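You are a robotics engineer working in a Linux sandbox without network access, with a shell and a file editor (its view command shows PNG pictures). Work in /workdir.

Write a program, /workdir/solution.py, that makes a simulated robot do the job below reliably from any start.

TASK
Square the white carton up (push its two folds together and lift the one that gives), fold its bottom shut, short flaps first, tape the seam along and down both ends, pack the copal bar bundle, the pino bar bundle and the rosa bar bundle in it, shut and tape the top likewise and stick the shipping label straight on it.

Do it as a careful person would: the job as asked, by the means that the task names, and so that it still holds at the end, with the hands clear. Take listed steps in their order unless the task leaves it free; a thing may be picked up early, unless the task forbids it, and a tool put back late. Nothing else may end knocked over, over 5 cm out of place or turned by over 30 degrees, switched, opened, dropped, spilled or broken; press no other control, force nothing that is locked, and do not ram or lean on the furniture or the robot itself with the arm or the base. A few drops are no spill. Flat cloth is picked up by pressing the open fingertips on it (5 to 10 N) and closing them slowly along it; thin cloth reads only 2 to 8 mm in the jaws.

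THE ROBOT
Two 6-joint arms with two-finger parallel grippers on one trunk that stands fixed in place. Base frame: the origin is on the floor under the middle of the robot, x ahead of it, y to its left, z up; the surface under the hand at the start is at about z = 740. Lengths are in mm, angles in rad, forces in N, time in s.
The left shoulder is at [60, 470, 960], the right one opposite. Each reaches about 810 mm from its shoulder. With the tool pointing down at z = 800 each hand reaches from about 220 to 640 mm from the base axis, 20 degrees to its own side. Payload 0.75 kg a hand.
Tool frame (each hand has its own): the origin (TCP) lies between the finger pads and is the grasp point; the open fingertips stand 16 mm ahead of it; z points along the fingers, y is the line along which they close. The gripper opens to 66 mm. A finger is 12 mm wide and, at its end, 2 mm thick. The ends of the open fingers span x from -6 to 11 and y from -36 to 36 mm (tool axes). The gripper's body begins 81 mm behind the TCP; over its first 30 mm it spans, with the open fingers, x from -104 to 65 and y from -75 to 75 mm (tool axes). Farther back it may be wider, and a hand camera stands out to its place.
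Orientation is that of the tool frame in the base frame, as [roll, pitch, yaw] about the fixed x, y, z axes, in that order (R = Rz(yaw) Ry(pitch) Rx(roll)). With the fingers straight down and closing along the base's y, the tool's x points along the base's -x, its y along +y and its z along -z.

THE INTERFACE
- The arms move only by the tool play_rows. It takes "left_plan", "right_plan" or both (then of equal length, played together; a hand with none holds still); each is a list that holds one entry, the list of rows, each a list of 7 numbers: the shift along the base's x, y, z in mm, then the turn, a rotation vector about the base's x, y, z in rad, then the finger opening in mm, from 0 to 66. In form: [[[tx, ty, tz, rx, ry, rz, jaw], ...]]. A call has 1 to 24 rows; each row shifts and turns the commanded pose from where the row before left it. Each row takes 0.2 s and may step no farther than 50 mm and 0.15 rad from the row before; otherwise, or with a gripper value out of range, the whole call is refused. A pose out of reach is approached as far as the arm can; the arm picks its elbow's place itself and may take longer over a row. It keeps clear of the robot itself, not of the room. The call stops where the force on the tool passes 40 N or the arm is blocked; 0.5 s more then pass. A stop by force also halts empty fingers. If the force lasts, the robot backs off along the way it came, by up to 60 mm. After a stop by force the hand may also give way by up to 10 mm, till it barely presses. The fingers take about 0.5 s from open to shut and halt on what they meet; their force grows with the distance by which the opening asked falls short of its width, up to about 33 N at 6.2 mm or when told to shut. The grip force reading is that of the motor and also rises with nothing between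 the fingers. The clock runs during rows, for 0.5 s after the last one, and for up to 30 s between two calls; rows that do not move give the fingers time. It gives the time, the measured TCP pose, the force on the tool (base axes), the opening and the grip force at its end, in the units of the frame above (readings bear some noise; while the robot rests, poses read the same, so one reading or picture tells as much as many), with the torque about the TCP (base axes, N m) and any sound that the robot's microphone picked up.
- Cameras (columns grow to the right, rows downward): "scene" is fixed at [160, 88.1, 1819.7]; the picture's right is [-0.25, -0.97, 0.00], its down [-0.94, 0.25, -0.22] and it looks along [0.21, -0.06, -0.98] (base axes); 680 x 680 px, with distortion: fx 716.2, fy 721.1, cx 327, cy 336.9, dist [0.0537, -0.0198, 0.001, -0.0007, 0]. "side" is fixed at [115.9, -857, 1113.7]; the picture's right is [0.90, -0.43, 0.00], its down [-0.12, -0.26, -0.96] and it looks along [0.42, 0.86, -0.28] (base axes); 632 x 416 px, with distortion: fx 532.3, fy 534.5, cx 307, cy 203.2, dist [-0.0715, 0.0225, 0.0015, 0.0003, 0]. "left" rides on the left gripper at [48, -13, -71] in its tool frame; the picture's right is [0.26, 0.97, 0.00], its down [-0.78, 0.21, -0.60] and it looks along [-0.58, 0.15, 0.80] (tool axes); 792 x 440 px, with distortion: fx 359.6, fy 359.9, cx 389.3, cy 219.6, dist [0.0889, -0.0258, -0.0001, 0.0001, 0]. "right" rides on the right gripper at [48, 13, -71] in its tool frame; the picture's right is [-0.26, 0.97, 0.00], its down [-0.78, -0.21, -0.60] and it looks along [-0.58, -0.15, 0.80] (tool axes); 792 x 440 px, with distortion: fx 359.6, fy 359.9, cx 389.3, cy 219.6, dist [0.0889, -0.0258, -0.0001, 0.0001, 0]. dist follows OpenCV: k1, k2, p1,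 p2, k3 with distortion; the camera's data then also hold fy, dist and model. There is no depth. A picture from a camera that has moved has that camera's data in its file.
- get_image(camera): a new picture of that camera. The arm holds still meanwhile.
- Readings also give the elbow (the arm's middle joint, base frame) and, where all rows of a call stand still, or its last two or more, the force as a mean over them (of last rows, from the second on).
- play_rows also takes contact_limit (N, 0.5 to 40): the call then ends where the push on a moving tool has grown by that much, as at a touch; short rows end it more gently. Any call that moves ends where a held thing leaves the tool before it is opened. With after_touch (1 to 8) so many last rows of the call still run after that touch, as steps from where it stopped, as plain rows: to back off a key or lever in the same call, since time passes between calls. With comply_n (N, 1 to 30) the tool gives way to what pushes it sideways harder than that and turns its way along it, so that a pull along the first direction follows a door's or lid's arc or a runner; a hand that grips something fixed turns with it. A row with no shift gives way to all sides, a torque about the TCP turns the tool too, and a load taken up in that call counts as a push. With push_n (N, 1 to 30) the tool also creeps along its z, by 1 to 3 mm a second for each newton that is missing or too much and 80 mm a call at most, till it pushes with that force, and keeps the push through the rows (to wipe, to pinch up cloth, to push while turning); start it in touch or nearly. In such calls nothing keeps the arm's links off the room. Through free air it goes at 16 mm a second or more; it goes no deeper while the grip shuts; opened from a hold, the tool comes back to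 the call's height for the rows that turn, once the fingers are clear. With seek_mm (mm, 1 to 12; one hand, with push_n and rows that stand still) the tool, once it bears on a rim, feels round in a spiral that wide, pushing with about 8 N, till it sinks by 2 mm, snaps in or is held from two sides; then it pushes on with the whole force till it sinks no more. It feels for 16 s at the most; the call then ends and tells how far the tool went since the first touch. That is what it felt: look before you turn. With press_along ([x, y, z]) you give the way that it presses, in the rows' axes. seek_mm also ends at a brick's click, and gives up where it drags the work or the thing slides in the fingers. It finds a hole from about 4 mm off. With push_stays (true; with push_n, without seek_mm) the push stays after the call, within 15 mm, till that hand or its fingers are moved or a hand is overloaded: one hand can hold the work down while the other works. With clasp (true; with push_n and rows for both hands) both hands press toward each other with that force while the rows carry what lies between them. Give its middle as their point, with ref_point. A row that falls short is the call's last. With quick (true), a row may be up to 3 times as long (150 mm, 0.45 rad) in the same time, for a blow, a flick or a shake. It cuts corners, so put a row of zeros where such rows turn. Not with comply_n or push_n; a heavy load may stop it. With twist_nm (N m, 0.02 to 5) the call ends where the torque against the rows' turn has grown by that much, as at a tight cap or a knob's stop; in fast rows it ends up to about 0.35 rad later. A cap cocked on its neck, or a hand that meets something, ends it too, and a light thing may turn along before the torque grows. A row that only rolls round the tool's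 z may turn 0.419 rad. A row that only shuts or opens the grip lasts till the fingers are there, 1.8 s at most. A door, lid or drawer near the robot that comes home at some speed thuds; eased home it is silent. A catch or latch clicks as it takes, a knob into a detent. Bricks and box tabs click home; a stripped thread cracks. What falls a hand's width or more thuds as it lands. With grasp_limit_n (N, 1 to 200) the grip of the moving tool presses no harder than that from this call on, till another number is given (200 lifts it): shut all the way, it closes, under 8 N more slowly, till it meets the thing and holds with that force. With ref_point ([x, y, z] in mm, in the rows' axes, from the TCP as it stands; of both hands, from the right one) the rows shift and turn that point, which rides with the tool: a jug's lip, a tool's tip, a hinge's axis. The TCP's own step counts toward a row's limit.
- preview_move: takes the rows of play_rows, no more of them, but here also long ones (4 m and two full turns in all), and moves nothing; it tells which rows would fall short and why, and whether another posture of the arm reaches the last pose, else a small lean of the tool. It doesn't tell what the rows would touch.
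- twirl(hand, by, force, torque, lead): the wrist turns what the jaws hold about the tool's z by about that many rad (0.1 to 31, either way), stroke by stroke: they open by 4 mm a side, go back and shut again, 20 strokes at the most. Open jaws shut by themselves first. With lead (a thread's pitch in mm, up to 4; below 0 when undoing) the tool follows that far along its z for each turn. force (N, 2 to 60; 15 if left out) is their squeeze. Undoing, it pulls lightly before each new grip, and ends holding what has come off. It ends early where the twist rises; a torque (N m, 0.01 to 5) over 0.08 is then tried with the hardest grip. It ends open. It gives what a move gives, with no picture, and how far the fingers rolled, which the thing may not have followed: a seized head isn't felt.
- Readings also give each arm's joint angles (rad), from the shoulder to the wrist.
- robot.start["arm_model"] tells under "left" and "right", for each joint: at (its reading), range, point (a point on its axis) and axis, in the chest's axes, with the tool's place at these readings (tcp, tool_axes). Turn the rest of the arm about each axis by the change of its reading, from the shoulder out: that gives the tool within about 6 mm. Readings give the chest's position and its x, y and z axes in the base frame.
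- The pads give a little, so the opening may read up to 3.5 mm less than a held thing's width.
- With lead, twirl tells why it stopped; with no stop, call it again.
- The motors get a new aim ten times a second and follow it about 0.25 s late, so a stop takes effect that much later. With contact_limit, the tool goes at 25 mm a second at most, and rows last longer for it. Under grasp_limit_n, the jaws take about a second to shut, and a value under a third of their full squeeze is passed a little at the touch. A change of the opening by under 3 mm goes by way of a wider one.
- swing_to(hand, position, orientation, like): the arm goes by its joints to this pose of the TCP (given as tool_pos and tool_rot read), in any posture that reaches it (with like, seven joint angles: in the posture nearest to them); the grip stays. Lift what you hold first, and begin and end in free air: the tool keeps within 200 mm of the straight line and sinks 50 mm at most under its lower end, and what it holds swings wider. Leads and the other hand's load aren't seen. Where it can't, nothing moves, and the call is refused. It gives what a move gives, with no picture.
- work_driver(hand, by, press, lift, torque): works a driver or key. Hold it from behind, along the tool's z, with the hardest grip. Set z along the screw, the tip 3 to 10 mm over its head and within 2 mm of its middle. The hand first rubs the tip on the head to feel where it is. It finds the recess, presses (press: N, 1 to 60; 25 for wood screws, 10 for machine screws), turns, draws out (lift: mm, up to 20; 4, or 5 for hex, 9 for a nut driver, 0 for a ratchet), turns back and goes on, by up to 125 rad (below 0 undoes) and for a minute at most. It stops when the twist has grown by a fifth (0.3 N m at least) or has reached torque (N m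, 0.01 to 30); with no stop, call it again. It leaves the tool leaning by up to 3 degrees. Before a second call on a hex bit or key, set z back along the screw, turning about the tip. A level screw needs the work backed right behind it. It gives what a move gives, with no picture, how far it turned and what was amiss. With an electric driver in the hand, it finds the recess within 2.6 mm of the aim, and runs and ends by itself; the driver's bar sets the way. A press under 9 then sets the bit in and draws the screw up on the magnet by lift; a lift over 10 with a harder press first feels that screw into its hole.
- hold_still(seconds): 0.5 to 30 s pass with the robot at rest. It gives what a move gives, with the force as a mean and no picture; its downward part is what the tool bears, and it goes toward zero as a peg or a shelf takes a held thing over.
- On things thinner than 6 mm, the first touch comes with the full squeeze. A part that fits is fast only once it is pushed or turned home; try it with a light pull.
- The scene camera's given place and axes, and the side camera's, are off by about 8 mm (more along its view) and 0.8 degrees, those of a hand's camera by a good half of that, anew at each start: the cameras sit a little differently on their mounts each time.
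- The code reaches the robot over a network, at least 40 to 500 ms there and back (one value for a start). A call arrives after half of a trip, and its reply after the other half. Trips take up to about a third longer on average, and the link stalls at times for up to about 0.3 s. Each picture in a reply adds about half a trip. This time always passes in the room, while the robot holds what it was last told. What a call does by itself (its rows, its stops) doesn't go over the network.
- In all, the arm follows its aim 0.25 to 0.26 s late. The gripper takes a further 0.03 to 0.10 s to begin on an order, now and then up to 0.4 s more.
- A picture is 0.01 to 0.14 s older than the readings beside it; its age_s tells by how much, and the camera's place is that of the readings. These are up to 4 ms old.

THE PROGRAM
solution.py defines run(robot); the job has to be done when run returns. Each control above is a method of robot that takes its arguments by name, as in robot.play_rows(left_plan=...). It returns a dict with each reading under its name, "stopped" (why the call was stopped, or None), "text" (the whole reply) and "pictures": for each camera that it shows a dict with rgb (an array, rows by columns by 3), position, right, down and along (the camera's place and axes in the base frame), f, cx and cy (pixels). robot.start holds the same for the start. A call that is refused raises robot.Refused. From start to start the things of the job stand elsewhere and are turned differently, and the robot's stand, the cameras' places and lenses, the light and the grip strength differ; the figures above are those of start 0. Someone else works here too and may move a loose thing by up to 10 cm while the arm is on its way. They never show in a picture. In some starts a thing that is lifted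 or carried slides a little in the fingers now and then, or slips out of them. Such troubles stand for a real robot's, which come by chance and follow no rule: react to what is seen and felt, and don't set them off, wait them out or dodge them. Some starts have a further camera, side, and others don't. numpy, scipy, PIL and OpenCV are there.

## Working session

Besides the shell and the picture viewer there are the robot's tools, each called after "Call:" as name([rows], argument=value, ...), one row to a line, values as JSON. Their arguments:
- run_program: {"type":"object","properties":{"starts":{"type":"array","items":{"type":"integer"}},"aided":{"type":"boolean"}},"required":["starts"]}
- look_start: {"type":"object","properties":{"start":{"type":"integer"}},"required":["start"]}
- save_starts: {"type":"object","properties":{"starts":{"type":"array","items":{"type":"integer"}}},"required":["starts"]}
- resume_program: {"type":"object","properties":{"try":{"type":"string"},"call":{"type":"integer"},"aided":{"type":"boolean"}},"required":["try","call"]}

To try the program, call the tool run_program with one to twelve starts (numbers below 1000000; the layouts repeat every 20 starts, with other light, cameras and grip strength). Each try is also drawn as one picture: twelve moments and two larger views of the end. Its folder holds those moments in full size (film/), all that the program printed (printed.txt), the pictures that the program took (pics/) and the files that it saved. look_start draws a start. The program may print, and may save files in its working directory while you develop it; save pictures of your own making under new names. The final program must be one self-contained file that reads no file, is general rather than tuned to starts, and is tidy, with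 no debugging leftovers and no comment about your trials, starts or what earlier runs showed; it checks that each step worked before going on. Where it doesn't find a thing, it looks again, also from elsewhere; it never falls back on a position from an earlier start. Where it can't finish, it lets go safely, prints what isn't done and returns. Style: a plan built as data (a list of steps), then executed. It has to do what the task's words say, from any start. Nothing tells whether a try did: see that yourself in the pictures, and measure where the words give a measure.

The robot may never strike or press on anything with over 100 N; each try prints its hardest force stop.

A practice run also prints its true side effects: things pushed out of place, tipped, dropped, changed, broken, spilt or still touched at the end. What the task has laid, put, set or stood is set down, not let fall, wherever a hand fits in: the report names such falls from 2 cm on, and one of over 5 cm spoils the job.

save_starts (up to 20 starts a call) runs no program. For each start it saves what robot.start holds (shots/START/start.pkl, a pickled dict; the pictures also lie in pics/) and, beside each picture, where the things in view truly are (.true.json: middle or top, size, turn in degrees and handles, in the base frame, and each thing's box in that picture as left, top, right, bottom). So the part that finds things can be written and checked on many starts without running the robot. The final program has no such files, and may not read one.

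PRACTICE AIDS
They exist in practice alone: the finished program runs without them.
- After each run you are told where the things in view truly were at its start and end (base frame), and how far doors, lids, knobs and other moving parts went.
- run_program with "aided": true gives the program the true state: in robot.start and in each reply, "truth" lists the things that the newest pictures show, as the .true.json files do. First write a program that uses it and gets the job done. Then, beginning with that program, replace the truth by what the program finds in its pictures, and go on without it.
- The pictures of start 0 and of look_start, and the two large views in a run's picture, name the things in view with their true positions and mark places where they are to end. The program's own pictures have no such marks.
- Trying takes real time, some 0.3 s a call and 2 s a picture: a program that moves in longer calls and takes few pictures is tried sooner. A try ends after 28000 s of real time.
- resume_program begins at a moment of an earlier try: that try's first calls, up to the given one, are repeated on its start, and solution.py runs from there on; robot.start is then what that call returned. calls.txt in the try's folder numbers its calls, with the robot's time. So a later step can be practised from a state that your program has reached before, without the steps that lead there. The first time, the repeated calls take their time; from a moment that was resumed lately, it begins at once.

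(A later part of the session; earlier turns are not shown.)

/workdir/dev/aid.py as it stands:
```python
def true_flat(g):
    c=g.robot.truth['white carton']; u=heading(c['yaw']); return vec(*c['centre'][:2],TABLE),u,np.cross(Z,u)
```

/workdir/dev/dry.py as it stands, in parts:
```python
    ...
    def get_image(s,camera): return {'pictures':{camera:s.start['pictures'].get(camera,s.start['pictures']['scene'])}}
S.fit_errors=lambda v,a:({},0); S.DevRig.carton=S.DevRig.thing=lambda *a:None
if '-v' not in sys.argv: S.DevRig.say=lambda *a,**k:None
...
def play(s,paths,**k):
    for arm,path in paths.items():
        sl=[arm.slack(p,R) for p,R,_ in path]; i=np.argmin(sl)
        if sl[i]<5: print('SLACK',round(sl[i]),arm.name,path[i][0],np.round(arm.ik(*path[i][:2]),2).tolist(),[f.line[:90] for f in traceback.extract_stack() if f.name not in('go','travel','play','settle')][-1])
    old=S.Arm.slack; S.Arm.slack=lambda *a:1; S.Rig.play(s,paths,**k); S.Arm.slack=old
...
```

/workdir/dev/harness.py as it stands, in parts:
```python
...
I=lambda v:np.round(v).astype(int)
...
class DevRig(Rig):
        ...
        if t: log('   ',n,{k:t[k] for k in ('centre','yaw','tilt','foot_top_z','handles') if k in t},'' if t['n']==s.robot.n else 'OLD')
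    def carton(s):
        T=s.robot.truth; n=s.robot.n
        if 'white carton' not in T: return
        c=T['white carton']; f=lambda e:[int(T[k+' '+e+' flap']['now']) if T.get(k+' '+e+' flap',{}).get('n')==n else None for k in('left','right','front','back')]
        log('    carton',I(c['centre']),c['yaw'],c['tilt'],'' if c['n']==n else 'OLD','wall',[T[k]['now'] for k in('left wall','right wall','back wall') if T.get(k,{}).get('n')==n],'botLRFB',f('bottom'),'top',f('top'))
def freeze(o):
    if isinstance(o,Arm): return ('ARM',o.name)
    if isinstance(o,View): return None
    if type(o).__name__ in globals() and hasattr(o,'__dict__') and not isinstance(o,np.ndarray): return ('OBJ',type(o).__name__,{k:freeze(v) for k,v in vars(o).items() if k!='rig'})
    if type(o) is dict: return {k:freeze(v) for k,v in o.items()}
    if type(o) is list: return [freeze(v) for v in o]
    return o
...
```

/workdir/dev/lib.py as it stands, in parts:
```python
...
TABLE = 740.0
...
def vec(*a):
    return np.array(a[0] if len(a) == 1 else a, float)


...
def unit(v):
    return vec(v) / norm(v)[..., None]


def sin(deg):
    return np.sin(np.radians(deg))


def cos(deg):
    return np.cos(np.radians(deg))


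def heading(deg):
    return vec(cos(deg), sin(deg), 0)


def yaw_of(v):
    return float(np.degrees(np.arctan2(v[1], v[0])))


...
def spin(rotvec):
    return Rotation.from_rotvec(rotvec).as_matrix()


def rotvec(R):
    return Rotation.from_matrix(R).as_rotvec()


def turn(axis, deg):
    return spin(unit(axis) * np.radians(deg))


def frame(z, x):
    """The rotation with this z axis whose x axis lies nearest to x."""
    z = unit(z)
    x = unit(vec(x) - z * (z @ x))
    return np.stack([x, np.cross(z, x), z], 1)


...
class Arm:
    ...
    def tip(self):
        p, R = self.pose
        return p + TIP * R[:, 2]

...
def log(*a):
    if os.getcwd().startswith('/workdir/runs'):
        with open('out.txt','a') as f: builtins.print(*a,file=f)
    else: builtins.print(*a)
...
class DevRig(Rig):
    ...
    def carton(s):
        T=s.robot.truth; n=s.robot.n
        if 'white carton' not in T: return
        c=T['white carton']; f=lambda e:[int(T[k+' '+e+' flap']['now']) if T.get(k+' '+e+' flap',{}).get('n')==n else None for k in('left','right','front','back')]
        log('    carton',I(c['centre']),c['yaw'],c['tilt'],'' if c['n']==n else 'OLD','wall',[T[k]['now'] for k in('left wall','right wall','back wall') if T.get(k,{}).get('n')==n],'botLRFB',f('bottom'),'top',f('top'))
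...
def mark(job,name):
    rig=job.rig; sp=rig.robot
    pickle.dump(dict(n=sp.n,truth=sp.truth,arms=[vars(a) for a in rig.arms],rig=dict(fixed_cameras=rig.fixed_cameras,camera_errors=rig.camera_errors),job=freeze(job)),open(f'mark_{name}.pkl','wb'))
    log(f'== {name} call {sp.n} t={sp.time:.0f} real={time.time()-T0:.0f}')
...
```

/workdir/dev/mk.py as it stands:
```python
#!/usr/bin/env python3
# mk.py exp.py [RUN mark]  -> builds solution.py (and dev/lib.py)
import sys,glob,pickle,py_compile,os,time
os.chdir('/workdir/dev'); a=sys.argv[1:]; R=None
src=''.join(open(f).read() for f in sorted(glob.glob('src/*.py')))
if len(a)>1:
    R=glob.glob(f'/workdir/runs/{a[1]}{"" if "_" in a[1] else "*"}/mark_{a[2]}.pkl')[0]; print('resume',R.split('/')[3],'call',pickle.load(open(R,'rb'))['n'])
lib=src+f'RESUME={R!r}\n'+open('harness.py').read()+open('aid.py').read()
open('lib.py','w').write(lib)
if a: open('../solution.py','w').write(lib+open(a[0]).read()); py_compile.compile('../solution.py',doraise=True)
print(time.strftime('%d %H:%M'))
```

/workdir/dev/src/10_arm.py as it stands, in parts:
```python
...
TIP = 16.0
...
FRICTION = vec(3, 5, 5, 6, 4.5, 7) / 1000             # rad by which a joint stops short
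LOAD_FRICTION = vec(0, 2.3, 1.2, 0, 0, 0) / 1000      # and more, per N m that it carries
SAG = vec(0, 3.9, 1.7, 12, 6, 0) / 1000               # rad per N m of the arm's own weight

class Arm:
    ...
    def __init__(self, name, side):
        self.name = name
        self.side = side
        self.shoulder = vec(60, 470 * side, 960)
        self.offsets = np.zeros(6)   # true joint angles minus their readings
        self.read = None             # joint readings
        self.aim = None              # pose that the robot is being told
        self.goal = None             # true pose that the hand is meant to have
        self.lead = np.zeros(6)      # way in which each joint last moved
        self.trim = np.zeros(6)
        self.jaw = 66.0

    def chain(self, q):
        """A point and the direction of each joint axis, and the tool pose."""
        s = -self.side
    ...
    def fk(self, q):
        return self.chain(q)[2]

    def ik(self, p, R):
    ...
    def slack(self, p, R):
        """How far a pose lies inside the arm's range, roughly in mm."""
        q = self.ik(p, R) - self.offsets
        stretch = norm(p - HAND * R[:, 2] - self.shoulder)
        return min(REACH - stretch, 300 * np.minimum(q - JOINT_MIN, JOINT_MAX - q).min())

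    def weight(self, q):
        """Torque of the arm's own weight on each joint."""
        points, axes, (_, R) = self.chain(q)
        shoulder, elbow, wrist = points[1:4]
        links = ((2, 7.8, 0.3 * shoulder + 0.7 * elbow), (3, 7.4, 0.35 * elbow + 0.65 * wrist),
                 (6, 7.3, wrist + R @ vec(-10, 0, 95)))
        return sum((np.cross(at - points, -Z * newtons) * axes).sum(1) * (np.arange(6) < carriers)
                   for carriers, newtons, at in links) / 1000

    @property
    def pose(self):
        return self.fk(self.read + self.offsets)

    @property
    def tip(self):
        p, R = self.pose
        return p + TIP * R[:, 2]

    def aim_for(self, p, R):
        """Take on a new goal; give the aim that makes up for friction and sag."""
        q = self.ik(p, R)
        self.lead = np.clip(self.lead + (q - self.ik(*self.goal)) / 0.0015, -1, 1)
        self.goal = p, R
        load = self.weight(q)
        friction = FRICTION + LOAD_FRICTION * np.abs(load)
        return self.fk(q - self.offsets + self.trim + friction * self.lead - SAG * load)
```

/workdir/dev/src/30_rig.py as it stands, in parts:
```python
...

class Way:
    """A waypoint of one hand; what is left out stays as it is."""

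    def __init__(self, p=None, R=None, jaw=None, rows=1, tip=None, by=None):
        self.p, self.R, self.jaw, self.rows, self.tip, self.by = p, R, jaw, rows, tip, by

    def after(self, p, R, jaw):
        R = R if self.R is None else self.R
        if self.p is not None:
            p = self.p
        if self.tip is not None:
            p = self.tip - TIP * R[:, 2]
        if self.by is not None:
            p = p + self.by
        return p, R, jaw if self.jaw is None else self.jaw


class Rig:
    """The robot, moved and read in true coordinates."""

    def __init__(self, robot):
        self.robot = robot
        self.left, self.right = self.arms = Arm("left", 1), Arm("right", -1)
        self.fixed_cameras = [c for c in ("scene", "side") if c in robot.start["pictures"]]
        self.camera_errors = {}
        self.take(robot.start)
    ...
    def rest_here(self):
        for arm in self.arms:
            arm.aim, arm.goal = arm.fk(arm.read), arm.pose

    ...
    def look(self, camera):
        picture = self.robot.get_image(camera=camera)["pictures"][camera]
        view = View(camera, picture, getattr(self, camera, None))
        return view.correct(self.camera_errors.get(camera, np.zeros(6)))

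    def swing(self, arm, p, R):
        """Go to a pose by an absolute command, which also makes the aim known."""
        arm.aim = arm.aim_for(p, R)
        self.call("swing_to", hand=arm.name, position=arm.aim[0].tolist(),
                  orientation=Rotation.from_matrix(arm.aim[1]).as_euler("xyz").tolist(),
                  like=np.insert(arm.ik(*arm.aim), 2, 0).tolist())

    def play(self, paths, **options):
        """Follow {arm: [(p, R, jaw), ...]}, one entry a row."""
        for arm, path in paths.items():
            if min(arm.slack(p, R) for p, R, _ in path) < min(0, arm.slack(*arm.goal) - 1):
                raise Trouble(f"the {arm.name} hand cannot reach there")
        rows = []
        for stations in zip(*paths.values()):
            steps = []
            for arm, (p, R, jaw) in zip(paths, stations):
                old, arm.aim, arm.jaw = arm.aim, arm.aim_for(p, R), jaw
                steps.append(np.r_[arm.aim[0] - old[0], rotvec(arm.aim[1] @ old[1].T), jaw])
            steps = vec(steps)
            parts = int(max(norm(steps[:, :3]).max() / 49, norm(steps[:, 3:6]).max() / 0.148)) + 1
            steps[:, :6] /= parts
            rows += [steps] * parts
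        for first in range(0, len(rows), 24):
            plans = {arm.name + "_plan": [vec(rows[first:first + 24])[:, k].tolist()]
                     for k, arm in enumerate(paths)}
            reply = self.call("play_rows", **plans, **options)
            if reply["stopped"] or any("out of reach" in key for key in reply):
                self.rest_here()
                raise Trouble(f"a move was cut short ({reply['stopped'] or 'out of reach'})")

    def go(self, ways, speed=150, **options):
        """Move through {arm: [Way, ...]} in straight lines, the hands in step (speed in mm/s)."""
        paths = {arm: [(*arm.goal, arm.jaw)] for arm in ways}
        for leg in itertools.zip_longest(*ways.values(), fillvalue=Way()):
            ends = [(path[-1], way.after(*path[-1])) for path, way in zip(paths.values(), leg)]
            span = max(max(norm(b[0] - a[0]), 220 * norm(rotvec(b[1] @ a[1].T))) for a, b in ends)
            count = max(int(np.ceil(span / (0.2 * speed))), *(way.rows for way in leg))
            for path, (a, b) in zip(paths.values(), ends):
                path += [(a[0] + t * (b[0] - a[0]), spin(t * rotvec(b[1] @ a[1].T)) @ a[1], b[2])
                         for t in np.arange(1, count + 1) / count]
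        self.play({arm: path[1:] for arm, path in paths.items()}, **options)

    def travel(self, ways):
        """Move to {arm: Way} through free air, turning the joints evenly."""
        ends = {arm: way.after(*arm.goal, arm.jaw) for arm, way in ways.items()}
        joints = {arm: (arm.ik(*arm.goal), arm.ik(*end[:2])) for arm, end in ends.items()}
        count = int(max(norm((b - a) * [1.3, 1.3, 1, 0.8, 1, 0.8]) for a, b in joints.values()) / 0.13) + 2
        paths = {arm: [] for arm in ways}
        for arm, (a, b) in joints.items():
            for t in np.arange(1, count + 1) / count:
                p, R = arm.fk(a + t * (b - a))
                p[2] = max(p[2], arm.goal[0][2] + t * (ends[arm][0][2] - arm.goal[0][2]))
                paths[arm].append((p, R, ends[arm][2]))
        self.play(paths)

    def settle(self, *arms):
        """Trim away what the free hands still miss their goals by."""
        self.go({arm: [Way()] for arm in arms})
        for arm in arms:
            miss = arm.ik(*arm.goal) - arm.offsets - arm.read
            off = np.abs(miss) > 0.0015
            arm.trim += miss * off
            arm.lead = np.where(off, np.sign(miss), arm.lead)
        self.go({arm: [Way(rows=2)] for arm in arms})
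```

```bash
cd /workdir/dev; python3 - <<'E'
s=open('src/10_arm.py').read()
s=s.replace("SAG = vec(0, 3.9, 1.7, 12, 6, 0) / 1000               # rad per N m of the arm's own weight","COMPLIANCE = vec(5, 3.9, 1.7, 11, 4.5, 15) / 1000     # rad by which a joint yields per N m")
s=s.replace("""        self.jaw = 66.0
""","""        self.jaw = 66.0
        self.push = np.zeros(3)      # force that the fingertips are meant to exert
        self.carried = 0.0, Z        # weight in the hand and its place in the tool frame
""")
a=s.index("    def weight(self, q)"); b=s.index("    @property\n    def pose")
s=s[:a]+'''    def torques(self, q, push):
        """What the weights, and what a push of the fingertips, load each joint with."""
        points, axes, (p, R) = self.chain(q)
        shoulder, elbow, wrist = points[1:4]

        def torque(at, force):
            return (np.cross(at - points, force) * axes).sum(1) / 1000

        weights = ((2, 7.8, 0.3 * shoulder + 0.7 * elbow), (3, 7.4, 0.35 * elbow + 0.65 * wrist),
                   (6, 7.3, wrist + R @ vec(-10, 0, 95)), (6, self.carried[0], p + R @ self.carried[1]))
        weight = sum(torque(at, -Z * newtons) * (np.arange(6) < joints) for joints, newtons, at in weights)
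        return weight, torque(p + TIP * R[:, 2], -push)

'''+s[b:]
a=s.index("    def aim_for")
s=s[:a]+'''    def aim_for(self, p, R, push):
        """Take on a new goal; give the aim that makes up for the joints' friction and give."""
        q, before = self.ik(p, R), self.ik(*self.goal)
        weight, reaction = self.torques(q, push)
        strain = 0.3 * COMPLIANCE * (reaction - self.torques(q, self.push)[1])
        self.lead = np.clip(self.lead + (q - before - strain) / 0.0015, -1, 1)
        self.goal, self.push = (p, R), push
        load = weight + reaction
        friction = FRICTION + LOAD_FRICTION * np.abs(load)
        return self.fk(q - self.offsets + self.trim + friction * self.lead - COMPLIANCE * load)


'''
open('src/10_arm.py','w').write(s)
s=open('src/30_rig.py').read()
a=s.index("class Way"); b=s.index("class Rig")
s=s[:a]+'''NO_PUSH = np.zeros(3)


class Way:
    """A waypoint of one hand: the TCP at p, or the fingertips at tip, or a shift by.

    Turn and jaw stay as they are if left out; the push ends unless it is given again.
    """

    def __init__(self, p=None, R=None, jaw=None, tip=None, by=None, push=NO_PUSH, rows=1):
        self.p, self.R, self.jaw, self.tip, self.by = p, R, jaw, tip, by
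        self.push, self.rows = push, rows

    def after(self, p, R, jaw, push):
        R = R if self.R is None else self.R
        if self.p is not None:
            p = self.p
        if self.tip is not None:
            p = self.tip - TIP * R[:, 2]
        if self.by is not None:
            p = p + self.by
        return p, R, jaw if self.jaw is None else self.jaw, push if self.push is None else self.push


def stay(rows=1, jaw=None):
    return Way(jaw=jaw, push=None, rows=rows)


'''+s[b:]
s=s.replace("arm.aim = arm.aim_for(p, R)\n","arm.aim = arm.aim_for(p, R, NO_PUSH)\n")
s=s.replace("min(arm.slack(p, R) for p, R, _ in path)","min(arm.slack(*station[:2]) for station in path)")
s=s.replace("[(p, R, jaw), ...]","[(p, R, jaw, push), ...]").replace("for arm, (p, R, jaw) in","for arm, (p, R, jaw, push) in").replace("arm.aim_for(p, R), jaw","arm.aim_for(p, R, push), jaw")
s=s.replace("[(*arm.goal, arm.jaw)]","[(*arm.goal, arm.jaw, arm.push)]").replace("fillvalue=Way()","fillvalue=stay()")
s=s.replace("""spin(t * rotvec(b[1] @ a[1].T)) @ a[1], b[2])
                         for t""","""spin(t * rotvec(b[1] @ a[1].T)) @ a[1],
                          b[2], a[3] + t * (b[3] - a[3])) for t""")
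s=s.replace("way.after(*arm.goal, arm.jaw)","way.after(*arm.goal, arm.jaw, NO_PUSH)").replace("(p, R, ends[arm][2]))","(p, R, *ends[arm][2:]))")
s=s.replace("[Way()] for","[stay()] for").replace("[Way(rows=2)] for","[stay(2)] for")
s=s.replace("arm.aim, arm.goal = arm.fk(arm.read), arm.pose","arm.aim, arm.goal, arm.push = arm.fk(arm.read), arm.pose, NO_PUSH")
open('src/30_rig.py','w').write(s)
s=open('dry.py').read().replace("for p,R,_ in path","for p,R,*_ in path"); open('dry.py','w').write(s)
E
cat >> aid.py <<'E'
def true_box(g):
    """centre, long axis, tube axis (to the top) from the freshest truth"""
    T=g.robot.truth; n=max(t['n'] for k,t in T.items() if 'wall' in k or 'flap' in k); F={k:t for k,t in T.items() if t['n']==n}; M={}
    for s,(a,b) in dict(left=(-106.8,0),right=(106.8,0),front=(0,-66.8),back=(0,66.8)).items():
        k=s+' wall' if s!='front' else 'white carton'
        if k in F: M[(a,0,b)]=F[k]['centre']
        for e,sg in(('top',1),('bottom',-1)):
            if f'{s} {e} flap' in F: M[(a,sg*(44 if a else 48),b)]=F[f'{s} {e} flap']['pivot']
    m,p=vec(list(M)),vec(list(M.values())); Q=Rotation.align_vectors(p-p.mean(0),m-m.mean(0))[0].as_matrix()
    return p.mean(0)-Q@m.mean(0),Q[:,0],Q[:,1]
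def true_stand(g):
    c,u,k=true_box(g); u=unit(u*[1,1,0]); u=u*np.sign(u@vec(1,-1,0)); return vec(c[0],c[1],TABLE),u,np.cross(Z,u)
def leaning(toward,tilt,x):
    return frame(toward*sin(tilt)-Z*cos(tilt),x)
E
cat > e23.py <<'E'
def experiment(job,g,L,R):
    o,u,v=true_flat(g); o=o-v*15; g.verbose=True
    QL,QR=leaning(u,33,-v),leaning(-u,35,-v); A=o-u*107.5+Z*1.6; C=o+u*241+Z*4.3
    g.travel({L:Way(tip=A-u*7+Z*90,R=QL,jaw=2),R:Way(tip=C+u*7+Z*90,R=QR,jaw=11)})
    g.go({L:[Way(tip=A-u*7+Z*16)],R:[Way(tip=C+u*7+Z*16)]})
    g.go({L:[Way(tip=A-u*7,push=-Z*5)],R:[Way(tip=C+u*7,push=-Z*5)]},speed=25)
    g.go({L:[Way(tip=A,push=u*8-Z*5,rows=2),Way(push=u*24-Z*5,rows=4)],R:[Way(tip=C,push=-u*8-Z*4),Way(push=-u*24-Z*2)]},speed=25); g.carton()
    arc=lambda a,fu,fz:Way(tip=C+u*130*(cos(a)-1)+Z*130*(sin(a)-sin(2)),push=-u*fu-Z*fz)
    g.go({R:[arc(10,24,-2),stay()]},speed=25); g.carton()
    g.go({R:[arc(20,14,-2),arc(32,10,-2)],L:[Way(push=u*14-Z*5),Way(push=u*10-Z*5)]},speed=40); g.carton()
    g.go({R:[arc(45,9,0),arc(60,8,2),arc(72,7,6),arc(84,5,14)],L:[Way(push=u*f-Z*4) for f in(9,8,6,2)]},speed=50); g.carton()
    g.go({L:[Way(by=Z*35-u*12),Way(by=Z*130-u*110)]}); g.carton()
    g.go({R:[arc(98,3,14),arc(110,1,13),arc(122,0,12),arc(134,0,11),stay()]},speed=50); g.carton()
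    g.go({R:[arc(120,0,8),arc(105,0,6),arc(88,0,2),Way(by=u*12+Z*25)]},speed=60); g.carton(); mark(job,'square')
    o,u,v=true_flat(g); P=o-v*18+Z*108
    QL,QR=leaning(u,72,-Z),leaning(-u,80,-Z)
    g.travel({L:Way(tip=P-u*135+Z*70,R=QL,jaw=0),R:Way(tip=P+u*135+Z*70,R=QR,jaw=36)})
    g.go({L:[Way(tip=P-u*122)],R:[Way(tip=P+u*122)]})
    def both(P,a,f=7):
        return Way(tip=P-u*110,push=u*f),Way(tip=P+u*110,R=turn(u,-a)@leaning(-u,90-10*cos(a),-Z),push=-u*f)
    def run2(ws,**k): g.go(dict(zip((L,R),zip(*ws))),**k); g.carton()
    run2([both(P,0,0),both(P,0),both(P,0)],speed=30)
    run2([both(P+Z*25,0),both(P+Z*55,15)],speed=60)
    run2([both(P+Z*h+v*a*0.65,a) for h,a in((75,30),(85,45),(80,60),(65,75),(40,90))],speed=90)
    P=P+v*58.5+Z*23
    run2([both(P,90),both(P,90,0)],speed=30)
    g.go({L:[Way(by=-u*20),Way(by=Z*130-u*80)],R:[Way(by=u*20),Way(by=Z*160+u*30)]}); g.carton(); mark(job,'stand')
    g.look('scene'); o,u,v=true_stand(g); log(o,u)
    grip=lambda o,u,h:dict(tip=o-np.cross(Z,u)*66.8+Z*h,R=frame(-Z,-u))
    g.travel({R:Way(**grip(o,u,290),jaw=36)})
    g.go({R:[Way(**grip(o,u,146)),stay(3,jaw=0)]},speed=120); g.carton()
    o2,u2=vec(365,-170,TABLE),heading(-22)
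    g.go({R:[Way(by=Z*12),Way(**grip(o2,u2,158)),Way(**grip(o2,u2,146),rows=3),stay(3,jaw=30)]},speed=100); g.carton()
    g.go({R:[Way(by=Z*110)]}); g.look('scene'); o,u,v=true_stand(g); log(o,u); mark(job,'placed')
    for d in (u,-u):
        H=o+d*106.8+Z*157; Q=frame(-Z,-v); F=lambda s,h:Way(tip=H-d*s+Z*h,R=Q,jaw=0)
        g.go({R:[F(-20,95),F(-13,58)]})
        for s,h in((8,40),(30,18),(38,3),(38,60),(38,3),(28,-22),(36,3),(36,70)):
            g.go({R:[F(s,h),stay()]},speed=45); g.carton()
    g.look('scene'); g.carton(); mark(job,'short')
E
./mk.py e23.py 022 flat; python3 dry.py 4
```

```text
resume 022_start4 call 96
22 23:32
== square call 106 t=26 real=0
== stand call 113 t=45 real=0
[ 363.2 -180.9  740. ] [ 0.1 -1.  -0. ]
[ 363.2 -180.9  740. ] [ 0.1 -1.  -0. ]
== placed call 120 t=60 real=0
== short call 139 t=96 real=0
time 96
```

Call:
resume_program(try="022_start4", call=96, aided=true)

```text
start 4: the program ran to its end; ended at 246 s after 43 calls; force stops 0; side effects: none; picture: runs/023_start4/film.png
truly, at the start (base frame, mm): white carton middle [377.0, -93.0, 742.0], turned -88.0 degrees; copal bar bundle middle [352.0, 61.0, 753.0], turned -81.0 degrees; white carton inside top [335.0, -95.0, 808.0], turned -88.0 degrees; pino bar bundle middle [299.0, 151.0, 753.0], turned -110.0 degrees; rosa bar bundle middle [296.0, 290.0, 753.0], turned 119.0 degrees; shipping label middle [471.0, 183.0, 815.0], turned -72.0 degrees; label feeder middle [507.0, 195.0, 777.0], turned -72.0 degrees; white carton left bottom flap middle [298.0, -56.0, 748.0], turned to 0.0 degrees (shut 90.0, open 0.0); white carton front bottom flap middle [296.0, -96.0, 742.0], turned to 0.0 degrees (shut 90.0, open 0.0); white carton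 left wall middle [376.0, -53.0, 748.0], turned to 2.0 degrees (shut 90.0, open 0.0); white carton left top flap middle [453.0, -50.0, 748.0], turned to 0.0 degrees (shut 90.0, open 0.0); white carton back bottom flap middle [302.0, -226.0, 750.0], turned to 0.0 degrees (shut 90.0, open 0.0); white carton front top flap middle [459.0, -90.0, 742.0], turned to 0.0 degrees (shut 90.0, open 0.0); white carton back wall middle [383.0, -223.0, 750.0], turned to 178.0 degrees (shut 90.0, open 0.0); white carton right bottom flap middle [307.0, -266.0, 744.0], turned to -0.0 degrees (shut 90.0, open 0.0); white carton right wall middle [384.0, -263.0, 744.0], turned to 2.0 degrees (shut 90.0, open 0.0)
truly, at the end (base frame, mm): white carton middle [363.0, -102.0, 742.0], turned -90.0 degrees; copal bar bundle middle [352.0, 61.0, 753.0], turned -81.0 degrees; white carton inside top [321.0, -102.0, 808.0], turned -90.0 degrees; pino bar bundle middle [299.0, 151.0, 753.0], turned -110.0 degrees; rosa bar bundle middle [296.0, 290.0, 753.0], turned 119.0 degrees; shipping label middle [471.0, 183.0, 815.0], turned -72.0 degrees; white carton left wall middle [363.0, -62.0, 748.0], turned to 2.0 degrees (shut 90.0, open 0.0); white carton left bottom flap middle [285.0, -63.0, 748.0], turned to 0.0 degrees (shut 90.0, open 0.0); white carton left top flap middle [440.0, -62.0, 748.0], turned to 0.0 degrees (shut 90.0, open 0.0); white carton front bottom flap middle [282.0, -103.0, 742.0], turned to 0.1 degrees (shut 90.0, open 0.0); white carton front top flap middle [444.0, -102.0, 742.0], turned to 0.0 degrees (shut 90.0, open 0.0); label feeder middle [507.0, 195.0, 777.0], turned -72.0 degrees; white carton back wall middle [364.0, -232.0, 750.0], turned to 178.0 degrees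 (shut 90.0, open 0.0); white carton back bottom flap middle [283.0, -233.0, 750.0], turned to 0.0 degrees (shut 90.0, open 0.0); white carton back top flap middle [445.0, -232.0, 750.0], turned to 0.0 degrees (shut 90.0, open 0.0); white carton right wall middle [364.0, -272.0, 744.0], turned to 2.0 degrees (shut 90.0, open 0.0)
truly, parts that move: white carton left bottom flap turns from 90 (shut) to 0 (open) degrees: 0 at the start, 0 to 0 on the way, 0 at the end; white carton front bottom flap turns from 90 (shut) to 0 (open) degrees: 0 at the start, 0 to 0.1 on the way, 0.1 at the end; white carton left wall turns from 90 (shut) to 0 (open) degrees: 2 at the start, 2 to 2 on the way, 2 at the end; white carton left top flap turns from 90 (shut) to 0 (open) degrees: 0 at the start, 0 to 0 on the way, 0 at the end; white carton back bottom flap turns from 90 (shut) to 0 (open) degrees: 0 at the start, 0 to 0 on the way, 0 at the end; white carton front top flap turns from 90 (shut) to 0 (open) degrees: 0 at the start, 0 to 0 on the way, 0 at the end; white carton back wall turns from 90 (shut) to 0 (open) degrees: 178 at the start, 178 to 178 on the way, 178 at the end; white carton right bottom flap turns from 90 (shut) to 0 (open) degrees: -0 at the start, -0 to -0 on the way, -0 at the end
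```

```bash
cd /workdir; cat > dev/o <<'E'
#!/bin/bash
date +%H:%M; for f in /workdir/runs/$1*/out.txt; do echo "--- $(basename $(dirname $f))"; sed 's/  */ /g; s/\[ /[/g; s/None/-/g; s/, /,/g; s/play_ //' $f | cut -c1-${2:-220}; done
E
chmod +x dev/o; dev/o 023
```

```text
23:36
--- 023_start4
#97 152s | l [344 -1 834] e[2 1 2] r[0 -1 0] F[-1 2 0] w2 | r [355 -362 835] e[0 1 0] r[0 0 0] F[3 0 -1] w11 
#98 154s | l [343 0 759] e[1 1 1] r[0 0 0] F[-2 3 3] w2 | r [354 -363 762] e[-1 0 2] r[0 0 0] F[-2 0 2] w11 
#99 155s | l [344 -2 743] e[1 -1 2] r[0 -1 0] F[-2 2 4] w2 | r [356 -363 748] e[1 0 4] r[0 0 -1] F[-8 1 19] w11 
#100 157s | l [334 -26 757] e[-8 -18 15] r[-2 0 -1] F[0 -1 -2] w2 | r [353 -344 750] e[-1 12 5] r[1 0 1] F[0 -2 6] w11 
 carton [362 -112 742] -89.0 0 wall [2.0,2.0,178.0] botLRFB [0,0,0,0] top [0,0,-,0]
#101 159s | l [334 -27 758] e[-8 -19 16] r[-2 0 -1] F[0 0 -1] w2 | r [350 -340 766] e[-4 14 4] r[1 1 2] F[3 -1 -2] w11 
 carton [362 -110 742] -89.0 0 wall [2.0,2.0,178.0] botLRFB [0,0,0,0] top [0,0,0,-]
#102 161s | l [337 -14 748] e[-5 -6 7] r[-1 0 0] F[0 -3 11] w1 | r [352 -330 811] e[-2 7 2] r[1 0 0] F[0 0 -2] w11 
 carton [362 -109 742] -89.0 0 wall [2.0,2.0,178.0] botLRFB [0,0,0,0] top [0,0,0,-]
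#103 165s | l [338 -14 748] e[-4 -6 6] r[-1 0 0] F[-1 -3 10] w1 | r [344 -241 863] e[-6 -1 -6] r[-1 1 0] F[-3 -1 0] w11 
 carton [363 -109 742] -89.0 0 wall [2.0,2.0,178.0] botLRFB [0,0,0,0] top [0,-,0,0]
#104 167s | l [339 115 907] e[1 1 0] r[0 0 0] F[3 -2 -1] w2 | r [345 -240 863] e[-5 0 -6] r[-1 1 0] F[-3 -2 1] w11 
 carton [363 -102 742] -90.0 0 wall [2.0,2.0,178.0] botLRFB [0,0,0,0] top [-,0,0,0]
#105 171s | l [338 116 907] e[1 3 0] r[0 0 0] F[2 -3 0] w2 | r [343 -138 828] e[-4 -2 -5] r[-1 0 0] F[-2 -2 1] w11 
 carton [363 -102 742] -90.0 0 wall [2.0,2.0,178.0] botLRFB [0,0,0,0] top [0,-,0,0]
#106 174s | l [338 117 907] e[0 3 0] r[0 0 0] F[2 -2 -2] w2 | r [351 -243 895] e[0 0 0] r[0 0 0] F[-1 0 -2] w11 
 carton [363 -102 742] -90.0 0 wall [2.0,2.0,178.0] botLRFB [-,0,0,0] top [-,0,0,0]
== square call 106 t=174 real=118
#107 179s | l [347 35 918] e[2 2 0] r[0 0 0] F[0 0 1] w0 | r [345 -237 919] e[0 0 1] r[0 0 0] F[1 0 1] w36 
#108 180s | l [347 21 850] e[2 1 2] r[0 -1 0] F[-2 2 2] w0 | r [345 -224 850] e[0 0 2] r[0 0 0] F[-3 0 2] w36 
#109 182s | l [344 4 852] e[-1 -4 4] r[-1 0 0] F[-2 2 1] w0 | r [344 -209 849] e[-1 3 1] r[0 0 0] F[-1 -1 3] w36 
 carton [363 -102 742] -90.0 0 wall [2.0,2.0,178.0] botLRFB [0,0,0,0] top [0,0,-,0]
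#110 184s | l [339 6 904] e[-6 -2 0] r[0 0 -1] F[2 -1 -3] w0 | r [342 -209 903] e[-3 3 0] r[0 0 1] F[0 0 -2] w36 
 carton [363 -102 742] -90.0 0 wall [2.0,2.0,178.0] botLRFB [0,0,0,0] top [0,0,-,0]
#111 189s | l [400 4 892] e[-3 -4 4] r[0 0 0] F[-4 2 2] w0 | r [400 -208 889] e[-3 4 1] r[0 0 0] F[-2 0 1] w36 
 carton [363 -102 742] -90.0 0 wall [2.0,2.0,178.0] botLRFB [0,0,-,0] top [0,0,0,0]
#112 191s | l [405 9 873] e[2 1 2] r[-1 -1 0] F[-1 1 0] w0 | r [405 -211 873] e[1 1 2] r[0 0 0] F[-1 0 1] w36 
 carton [363 -102 742] -90.0 0 wall [2.0,2.0,178.0] botLRFB [0,0,-,0] top [0,0,0,0]
#113 193s | l [404 108 1000] e[0 0 -1] r[0 0 0] F[3 -2 -1] w0 | r [402 -262 1030] e[-1 0 -1] r[0 0 0] F[-1 0 -2] w36 
 carton [363 -102 742] -90.0 0 wall [2.0,2.0,178.0] botLRFB [0,0,-,0] top [0,0,-,0]
== stand call 113 t=193 real=134
[363.5 -176.8 740. ] [0. -1. -0.]
#115 199s | l [402 109 1001] e[-1 1 0] r[0 0 0] F[2 -2 -2] w0 | r [291 -184 1030] e[-4 -8 0] r[3 7 10] F[0 0 -2] w36 
#116 200s | l [402 109 1001] e[-1 1 0] r[0 0 0] F[2 -2 0] w0 | r [297 -177 1031] e[0 0 1] r[0 0 0] F[3 3 2] w36 
#117 203s | l [402 109 1001] e[-1 1 0] r[0 0 0] F[2 -2 0] w0 | r [296 -177 885] e[-1 0 -1] r[0 0 0] F[1 0 0] w0 
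 carton [363 -102 742] -90.0 0 wall [2.0,2.0,178.0] botLRFB [0,0,0,0] top [-,0,0,0]
#118 208s | l [402 110 1002] e[-1 2 1] r[0 0 0] F[1 -1 -1] w0 | r [340 -233 886] e[0 -1 0] r[0 0 0] F[-1 -1 1] w30 
 carton [363 -102 742] -90.0 0 wall [2.0,2.0,178.0] botLRFB [0,0,0,0] top [-,0,0,0]
#119 210s | l [402 110 1002] e[-1 2 1] r[0 0 0] F[2 -1 0] w0 | r [341 -233 996] e[1 -1 0] r[0 0 0] F[0 -1 -2] w30 
[363.7 -172. 740. ] [-0.1 -1. -0. ]
== placed call 120 t=210 real=158
#121 212s | l [402 110 1002] e[-1 2 1] r[0 0 0] F[1 -1 -2] w0 | r [354 -293 955] e[0 -2 0] r[0 0 0] F[1 0 1] w0 
#122 214s | l [402 110 1003] e[-2 2 2] r[0 0 0] F[1 -1 -1] w0 | r [357 -271 937] e[0 0 0] r[0 0 0] F[-2 -2 0] w0 
 carton [363 -102 742] -90.0 0 wall [2.0,2.0,178.0] botLRFB [-,0,0,0] top [-,0,0,0]
#123 216s | l [402 110 1003] e[-2 2 2] r[0 0 0] F[1 -1 -1] w0 | r [358 -250 916] e[0 -1 1] r[0 0 0] F[-3 -3 -1] w0 
 carton [363 -102 742] -90.0 0 wall [2.0,2.0,178.0] botLRFB [-,0,0,0] top [-,0,0,0]
#124 217s | l [402 110 1003] e[-2 2 2] r[0 0 0] F[0 0 0] w0 | r [358 -241 901] e[0 -1 1] r[0 0 0] F[0 0 1] w0 
 carton [363 -102 742] -90.0 0 wall [2.0,2.0,178.0] botLRFB [0,0,0,0] top [-,0,0,0]
#125 219s | l [402 110 1003] e[-2 2 2] r[0 0 0] F[2 0 0] w0 | r [358 -241 958] e[0 -1 1] r[0 0 0] F[0 -1 -3] w0 
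 carton [363 -102 742] -90.0 0 wall [2.0,2.0,178.0] botLRFB [-,0,0,0] top [-,0,0,0]
#126 222s | l [402 110 1004] e[-2 2 3] r[0 0 0] F[1 0 0] w0 | r [358 -241 901] e[-1 -1 1] r[0 0 0] F[1 0 2] w0 
 carton [363 -102 742] -90.0 0 wall [2.0,2.0,178.0] botLRFB [0,0,0,0] top [-,0,0,0]
#127 223s | l [402 110 1004] e[-2 2 3] r[0 0 0] F[1 -1 0] w0 | r [357 -252 875] e[0 -2 0] r[0 0 0] F[0 1 2] w0 
 carton [363 -102 742] -90.0 0 wall [2.0,2.0,178.0] botLRFB [0,0,0,0] top [-,0,0,0]
#128 225s | l [402 110 1004] e[-2 2 3] r[0 0 0] F[1 0 -1] w0 | r [358 -243 901] e[0 0 1] r[0 0 0] F[-1 1 -2] w0 
 carton [363 -102 742] -90.0 0 wall [2.0,2.0,178.0] botLRFB [0,0,0,0] top [-,0,0,0]
#129 227s | l [402 110 1004] e[-2 2 3] r[0 0 0] F[0 0 0] w0 | r [358 -243 969] e[-1 -1 2] r[0 0 0] F[0 1 -2] w0 
 carton [363 -102 742] -90.0 0 wall [2.0,2.0,178.0] botLRFB [-,0,0,0] top [-,0,0,0]
#130 230s | l [401 110 1005] e[-2 2 4] r[0 0 0] F[0 -1 0] w0 | r [373 -55 959] e[1 -3 4] r[0 -1 0] F[5 6 2] w0 
#131 232s | l [402 110 1005] e[-2 2 4] r[0 0 0] F[1 -1 0] w0 | r [373 -75 940] e[1 -2 3] r[0 -1 0] F[4 4 0] w0 
 carton [363 -102 742] -90.0 0 wall [2.0,2.0,178.0] botLRFB [0,-,0,0] top [0,-,0,0]
#132 234s | l [402 110 1005] e[-2 2 4] r[0 0 0] F[0 0 -2] w0 | r [370 -98 918] e[0 -3 3] r[0 -1 0] F[4 5 0] w0 
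 carton [363 -102 742] -90.0 0 wall [2.0,2.0,178.0] botLRFB [0,-,0,0] top [0,-,0,0]
#133 235s | l [402 110 1005] e[-2 2 4] r[0 -1 0] F[1 0 0] w0 | r [369 -104 903] e[0 -1 3] r[0 -1 0] F[4 5 0] w0 
 carton [363 -102 742] -90.0 0 wall [2.0,2.0,178.0] botLRFB [0,0,0,0] top [0,-,0,0]
#134 237s | l [402 110 1005] e[-2 2 4] r[0 -1 0] F[1 0 -1] w0 | r [370 -105 960] e[1 -2 3] r[0 -1 0] F[0 0 -2] w0 
 carton [363 -102 742] -90.0 0 wall [2.0,2.0,178.0] botLRFB [0,-,0,0] top [0,-,0,0]
#135 240s | l [401 110 1005] e[-2 2 4] r[0 -1 0] F[0 -1 0] w0 | r [370 -106 901] e[1 -3 1] r[0 0 0] F[0 1 2] w0 
 carton [363 -102 742] -90.0 0 wall [2.0,2.0,178.0] botLRFB [0,0,0,0] top [0,-,0,0]
#136 241s | l [401 110 1005] e[-2 2 4] r[0 -1 0] F[1 -1 0] w0 | r [369 -95 877] e[0 -1 2] r[0 0 0] F[-2 -4 1] w0 
 carton [363 -102 742] -90.0 0 wall [2.0,2.0,178.0] botLRFB [0,0,0,0] top [0,-,0,0]
#137 243s | l [401 110 1006] e[-2 2 5] r[0 -1 0] F[0 0 -1] w0 | r [371 -103 905] e[1 -2 5] r[0 -1 0] F[0 1 -2] w0 
 carton [363 -102 742] -90.0 0 wall [2.0,2.0,178.0] botLRFB [0,0,0,0] top [0,-,0,0]
#138 245s | l [401 110 1006] e[-2 2 5] r[0 -1 0] F[1 -1 -1] w0 | r [370 -104 971] e[1 -2 4] r[0 -1 0] F[0 0 -3] w0 
 carton [363 -102 742] -90.0 0 wall [2.0,2.0,178.0] botLRFB [0,-,0,0] top [0,-,0,0]
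 carton [363 -102 742] -90.0 0 wall [2.0,2.0,178.0] botLRFB [0,-,0,0] top [0,-,0,0]
== short call 139 t=245 real=202
```

```bash
cd /workdir/dev; python3 - <<'E'
s=open('src/10_arm.py').read()
a=s.index("    def torques(self"); b=s.index("    @property\n    def pose")
s=s[:a]+'''    def load(self, q, push):
        """Torque on each joint from the weights and from a push of the fingertips."""
        points, axes, (p, R) = self.chain(q)
        shoulder, elbow, wrist = points[1:4]
        forces = ((2, -7.8 * Z, 0.3 * shoulder + 0.7 * elbow), (3, -7.4 * Z, 0.35 * elbow + 0.65 * wrist),
                  (6, -7.3 * Z, wrist + R @ vec(-10, 0, 95)), (6, -push, p + TIP * R[:, 2]),
                  (6, -self.carried[0] * Z, p + R @ self.carried[1]))
        return sum((np.cross(at - points, force) * axes).sum(1) * (np.arange(6) < joints)
                   for joints, force, at in forces) / 1000

'''+s[b:]
a=s.index("        q, before = self.ik"); b=s.index("        friction = FRICTION +")
s=s[:a]+'''        q = self.ik(p, R)
        self.lead = np.clip(self.lead + (q - self.ik(*self.goal)) / 0.0015, -1, 1)
        self.goal, self.push = (p, R), push
        load = self.load(q, push)
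'''+s[b:]
open('src/10_arm.py','w').write(s)
s=open('harness.py').read()
a=s.index("    def carton(s):"); b=s.index("def freeze")
s=s[:a]+'''    def carton(s,*arms,tag=''):
        T=s.robot.truth; n=s.robot.n; o=f'#{n} {tag}'
        for a in arms: o+=f" {a.name[0]}{I(a.tip)} e{I(a.pose[0]-a.goal[0])} F{I(a.force)}"
        if 'white carton' not in T: return log(o)
        f=lambda e:' '.join(str(int(T[k+' '+e+' flap']['now'])) if T.get(k+' '+e+' flap',{}).get('n')==n else '-' for k in('left','right','front','back'))
        c,u,k=true_box(s); w=max((T[k] for k in('left wall','right wall') if k in T),key=lambda t:t['n'])['now']
        log(o,f"box{I(c)} y{yaw_of(u):.0f} k{np.degrees(np.arcsin(np.clip(k[2],-1,1))):.0f} wall {w:.0f} bot({f('bottom')}) top({f('top')})"); return w
'''+s[b:]
open('harness.py','w').write(s)
s=open('dry.py').read().replace("lambda *a:None","lambda *a,**k:90"); open('dry.py','w').write(s)
s=open('e23.py').read()
a=s.index("    o,u,v=true_flat(g); o=o-v*15"); b=s.index("    arc=lambda")
s=s[:a]+'''    o,u,v=true_flat(g); o=o-v*15
    QL,QR=leaning(u,33,-v),leaning(-u,25,-v); A=o-u*108+Z*1.8; C=o+u*244+Z*4.1
    g.travel({L:Way(tip=A-u*7+Z*90,R=QL,jaw=1),R:Way(tip=C+u*7+Z*90,R=QR,jaw=13.5)})
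    g.go({L:[Way(tip=A-u*7+Z*16)],R:[Way(tip=C+u*7+Z*16)]})
    g.go({L:[Way(tip=A-u*7,push=-Z*7)],R:[Way(tip=C+u*7,push=-Z*5)]},speed=25); g.carton(L,R)
    g.go({L:[Way(tip=A+u*3,push=u*5-Z*7)],R:[Way(tip=C-u*3,push=-u*5-Z*4)]},speed=15); g.carton(L,R)
    g.go({L:[Way(tip=A,push=u*24-Z*7,rows=5)],R:[Way(tip=C,push=-u*24-Z*2)]},speed=25); g.carton(L,R)
'''+s[b:]
s=s.replace("push=u*10-Z*5)]},speed=40); g.carton()","push=u*10-Z*5)]},speed=40); assert g.carton(L,R)>15").replace("g.carton(); mark(job,'square')","assert g.carton()>80; mark(job,'square')").replace("mark(job,'stand')","assert true_box(g)[2][2]<-0.9; mark(job,'stand')").replace("**k); g.carton()","**k); g.carton(L,R)").replace("); g.carton()\n","); g.carton(R)\n")
open('e23.py','w').write(s)
E
./mk.py e23.py 022 flat; python3 dry.py 4 | tail -n 1
```

```text
resume 022_start4 call 96
22 23:37
== square call 107 t=27 real=0Traceback (most recent call last):
  File "/workdir/dev/dry.py", line 26, in <module>
    JOB=S.dev_job(Fake(*[a for a in sys.argv[1:] if a!='-v'])); S.experiment(JOB,JOB.rig,JOB.rig.left,JOB.rig.right); print('time',round(JOB.rig.robot.time))
                                                                ~~~~~~~~~~~~^^^^^^^^^^^^^^^^^^^^^^^^^^^^^^^^^^^^^^^^
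  File "/workdir/solution.py", line 574, in experiment
    g.go({L:[Way(by=-u*20),Way(by=Z*130-u*80)],R:[Way(by=u*20),Way(by=Z*160+u*30)]}); g.carton(); assert true_box(g)[2][2]<-0.9; mark(job,'stand')
                                                                                                         ^^^^^^^^^^^^^^^^^^^^^^
AssertionError
```

Call:
resume_program(try="022_start4", call=96, aided=true)

```text
start 4: the program ran to its end; ended at 157 s after 4 calls; force stops 1, the hardest at 42 N; side effects: none; picture: runs/024_start4/film.png
truly, at the start (base frame, mm): white carton middle [377.0, -93.0, 742.0], turned -88.0 degrees; copal bar bundle middle [352.0, 61.0, 753.0], turned -81.0 degrees; white carton inside top [335.0, -95.0, 808.0], turned -88.0 degrees; pino bar bundle middle [299.0, 151.0, 753.0], turned -110.0 degrees; rosa bar bundle middle [296.0, 290.0, 753.0], turned 119.0 degrees; shipping label middle [471.0, 183.0, 815.0], turned -72.0 degrees; label feeder middle [507.0, 195.0, 777.0], turned -72.0 degrees; white carton left bottom flap middle [298.0, -56.0, 748.0], turned to 0.0 degrees (shut 90.0, open 0.0); white carton front bottom flap middle [296.0, -96.0, 742.0], turned to 0.0 degrees (shut 90.0, open 0.0); white carton left wall middle [376.0, -53.0, 748.0], turned to 2.0 degrees (shut 90.0, open 0.0); white carton left top flap middle [453.0, -50.0, 748.0], turned to 0.0 degrees (shut 90.0, open 0.0); white carton back bottom flap middle [302.0, -226.0, 750.0], turned to 0.0 degrees (shut 90.0, open 0.0); white carton front top flap middle [459.0, -90.0, 742.0], turned to 0.0 degrees (shut 90.0, open 0.0); white carton back wall middle [383.0, -223.0, 750.0], turned to 178.0 degrees (shut 90.0, open 0.0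); white carton right bottom flap middle [307.0, -266.0, 744.0], turned to -0.0 degrees (shut 90.0, open 0.0); white carton right wall middle [384.0, -263.0, 744.0], turned to 2.0 degrees (shut 90.0, open 0.0)
truly, at the end (base frame, mm): white carton middle [361.0, -115.0, 742.0], turned -88.0 degrees; copal bar bundle middle [352.0, 61.0, 753.0], turned -81.0 degrees; white carton inside top [319.0, -117.0, 808.0], turned -88.0 degrees; pino bar bundle middle [299.0, 151.0, 753.0], turned -110.0 degrees; rosa bar bundle middle [296.0, 290.0, 753.0], turned 119.0 degrees; shipping label middle [471.0, 183.0, 815.0], turned -72.0 degrees; white carton left wall middle [360.0, -75.0, 748.0], turned to 2.0 degrees (shut 90.0, open 0.0); white carton right wall middle [368.0, -285.0, 744.0], turned to 2.0 degrees (shut 90.0, open 0.0); white carton left bottom flap middle [282.0, -78.0, 748.0], turned to 0.0 degrees (shut 90.0, open 0.0); white carton right bottom flap middle [290.0, -288.0, 744.0], turned to -0.0 degrees (shut 90.0, open 0.0); white carton left top flap middle [437.0, -72.0, 748.0], turned to 0.0 degrees (shut 90.0, open 0.0); white carton back wall middle [366.0, -245.0, 750.0], turned to 178.0 degrees (shut 90.0, open 0.0); white carton front bottom flap middle [280.0, -118.0, 742.0], turned to 0.1 degrees (shut 90.0, open 0.0); white carton right top flap middle [445.0, -282.0, 744.0], turned to -0.0 degrees (shut 90.0, open 0.0); white carton back bottom flap middle [285.0, -248.0, 750.0], turned to 0.0 degrees (shut 90.0, open 0.0); white carton front top flap middle [443.0, -112.0, 742.0], turned to 0.0 degrees (shut 90.0, open 0.0)
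truly, parts that move: white carton left bottom flap turns from 90 (shut) to 0 (open) degrees: 0 at the start, 0 to 0 on the way, 0 at the end; white carton front bottom flap turns from 90 (shut) to 0 (open) degrees: 0 at the start, 0 to 0.1 on the way, 0.1 at the end; white carton left wall turns from 90 (shut) to 0 (open) degrees: 2 at the start, 2 to 2 on the way, 2 at the end; white carton left top flap turns from 90 (shut) to 0 (open) degrees: 0 at the start, 0 to 0 on the way, 0 at the end; white carton back bottom flap turns from 90 (shut) to 0 (open) degrees: 0 at the start, 0 to 0 on the way, 0 at the end; white carton front top flap turns from 90 (shut) to 0 (open) degrees: 0 at the start, 0 to 0 on the way, 0 at the end; white carton back wall turns from 90 (shut) to 0 (open) degrees: 178 at the start, 178 to 178 on the way, 178 at the end; white carton right bottom flap turns from 90 (shut) to 0 (open) degrees: -0 at the start, -0 to -0 on the way, -0 at the end
```

```bash
cd /workdir; dev/o 024
```

```text
23:38
--- 024_start4
#99 l[342 0 742] e[0 0 0] F[-1 2 4] r[354 -367 743] e[-1 -1 -1] F[-5 -1 7] box[362 -176 752] y-83 k11 wall 2 bot(0 0 0 0) top(0 0 0 -)
#100 157s | l [341 -11 740] e[-1 0 -2] r[0 0 0] F[-2 5 8] w0 | r [354 -365 744] e[-1 -9 0] r[0 1 -1] F[0 1 0] w15 {'stopped': 'stopped in row 4 (right hand): the force on the tool passed its limit at 42 N (the readings a
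Traceback (most recent call last):
 File "solution.py",line 553,in experiment
 g.go({L:[Way(tip=A+u*3,push=u*5-Z*7)],R:[Way(tip=C-u*3,push=-u*5-Z*4)]},speed=15); g.carton(L,R)
 ~~~~^^^^^^^^^^^^^^^^^^^^^^^^^^^^^^^^^^^^^^^^^^^^^^^^^^^^^^^^^^^^^^^^^^^^^^^^^^^^^
 File "solution.py",line 386,in go
 self.play({arm: path[1:] for arm,path in paths.items()},**options)
 ~~~~~~~~~^^^^^^^^^^^^^^^^^^^^^^^^^^^^^^^^^^^^^^^^^^^^^^^^^^^^^^^^^^^
 File "solution.py",line 374,in play
 raise Trouble(f"a move was cut short ({reply['stopped'] or 'out of reach'})")
<run_path>.Trouble: a move was cut short (stopped in row 4 (right hand): the force on the tool passed its limit at 42 N (the readings are from after the stop); the commanded pose is now the measured one)

#100 157s FAIL | l [341 -11 740] e[0 0 0] r[0 0 0] F[-2 5 8] w0 | r [354 -365 744] e[0 0 0] r[0 0 0] F[0 1 0] w15
#100 box[362 -176 752] y-83 k11 wall 2 bot(0 0 0 0) top(0 0 0 -)
```

```bash
cd /workdir/dev; cat >> src/30_rig.py <<'E'
    def feel_down(self, arms, depth=9):
        """Lower the hands bit by bit till they rest on something; give their tips' heights."""
        heights = {}
        for _ in range(int(depth / 1.5)):
            self.go({arm: [Way(by=-1.5 * Z)] for arm in arms if arm not in heights})
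            for arm in arms:
                lag = arm.pose[0][2] - arm.goal[0][2]
                if arm.force[2] + 2 * lag > 12 and arm.force[2] > 4:
                    heights.setdefault(arm, arm.tip[2])
            if len(heights) == len(arms):
                break
        return [heights.get(arm, arm.tip[2]) for arm in arms]


E
python3 - <<'E'
s=open('src/30_rig.py').read().replace("\n\n\n    def feel_down","\n\n    def feel_down"); open('src/30_rig.py','w').write(s)
s=open('e23.py').read()
a=s.index("    o,u,v=true_flat(g); o=o-v*15"); b=s.index("    arc=lambda")
s=s[:a]+'''    o,u,v=true_flat(g); o=o-v*15
    QL,QR=leaning(u,33,-v),leaning(-u,25,-v); A=o-u*107; C=o+u*237
    g.travel({L:Way(tip=A-u*7+Z*90,R=QL,jaw=0),R:Way(tip=C+u*7+Z*90,R=QR,jaw=0)})
    g.go({L:[Way(tip=A-u*7+Z*16),Way(by=-Z*12,rows=3)],R:[Way(tip=C+u*7+Z*16),Way(by=-Z*12)]})
    A[2],C[2]=g.feel_down([L,R]); g.carton(L,R); C[2]+=5.5
    g.go({L:[Way(tip=A-u*7+Z*.7),Way(tip=A+u*2+Z*.7),stay()],R:[Way(tip=C+u*7),Way(tip=C-u*2)]},speed=15); g.carton(L,R)
    g.go({L:[Way(tip=A,push=u*24-Z*5,rows=5)],R:[Way(tip=C,push=-u*24)]},speed=25); g.carton(L,R)
'''+s[b:]
open('e23.py','w').write(s)
s=open('aid.py').read().replace("    m,p=vec","    if max((T[k] for k in('left wall','right wall') if k in T),key=lambda t:t['n'])['now']<60: return true_flat(g)\n    m,p=vec"); open('aid.py','w').write(s)
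E
./mk.py e23.py 022 flat; python3 -O dry.py 4 | tail -n 1
```

```text
resume 022_start4 call 96
22 23:38
time 103
```

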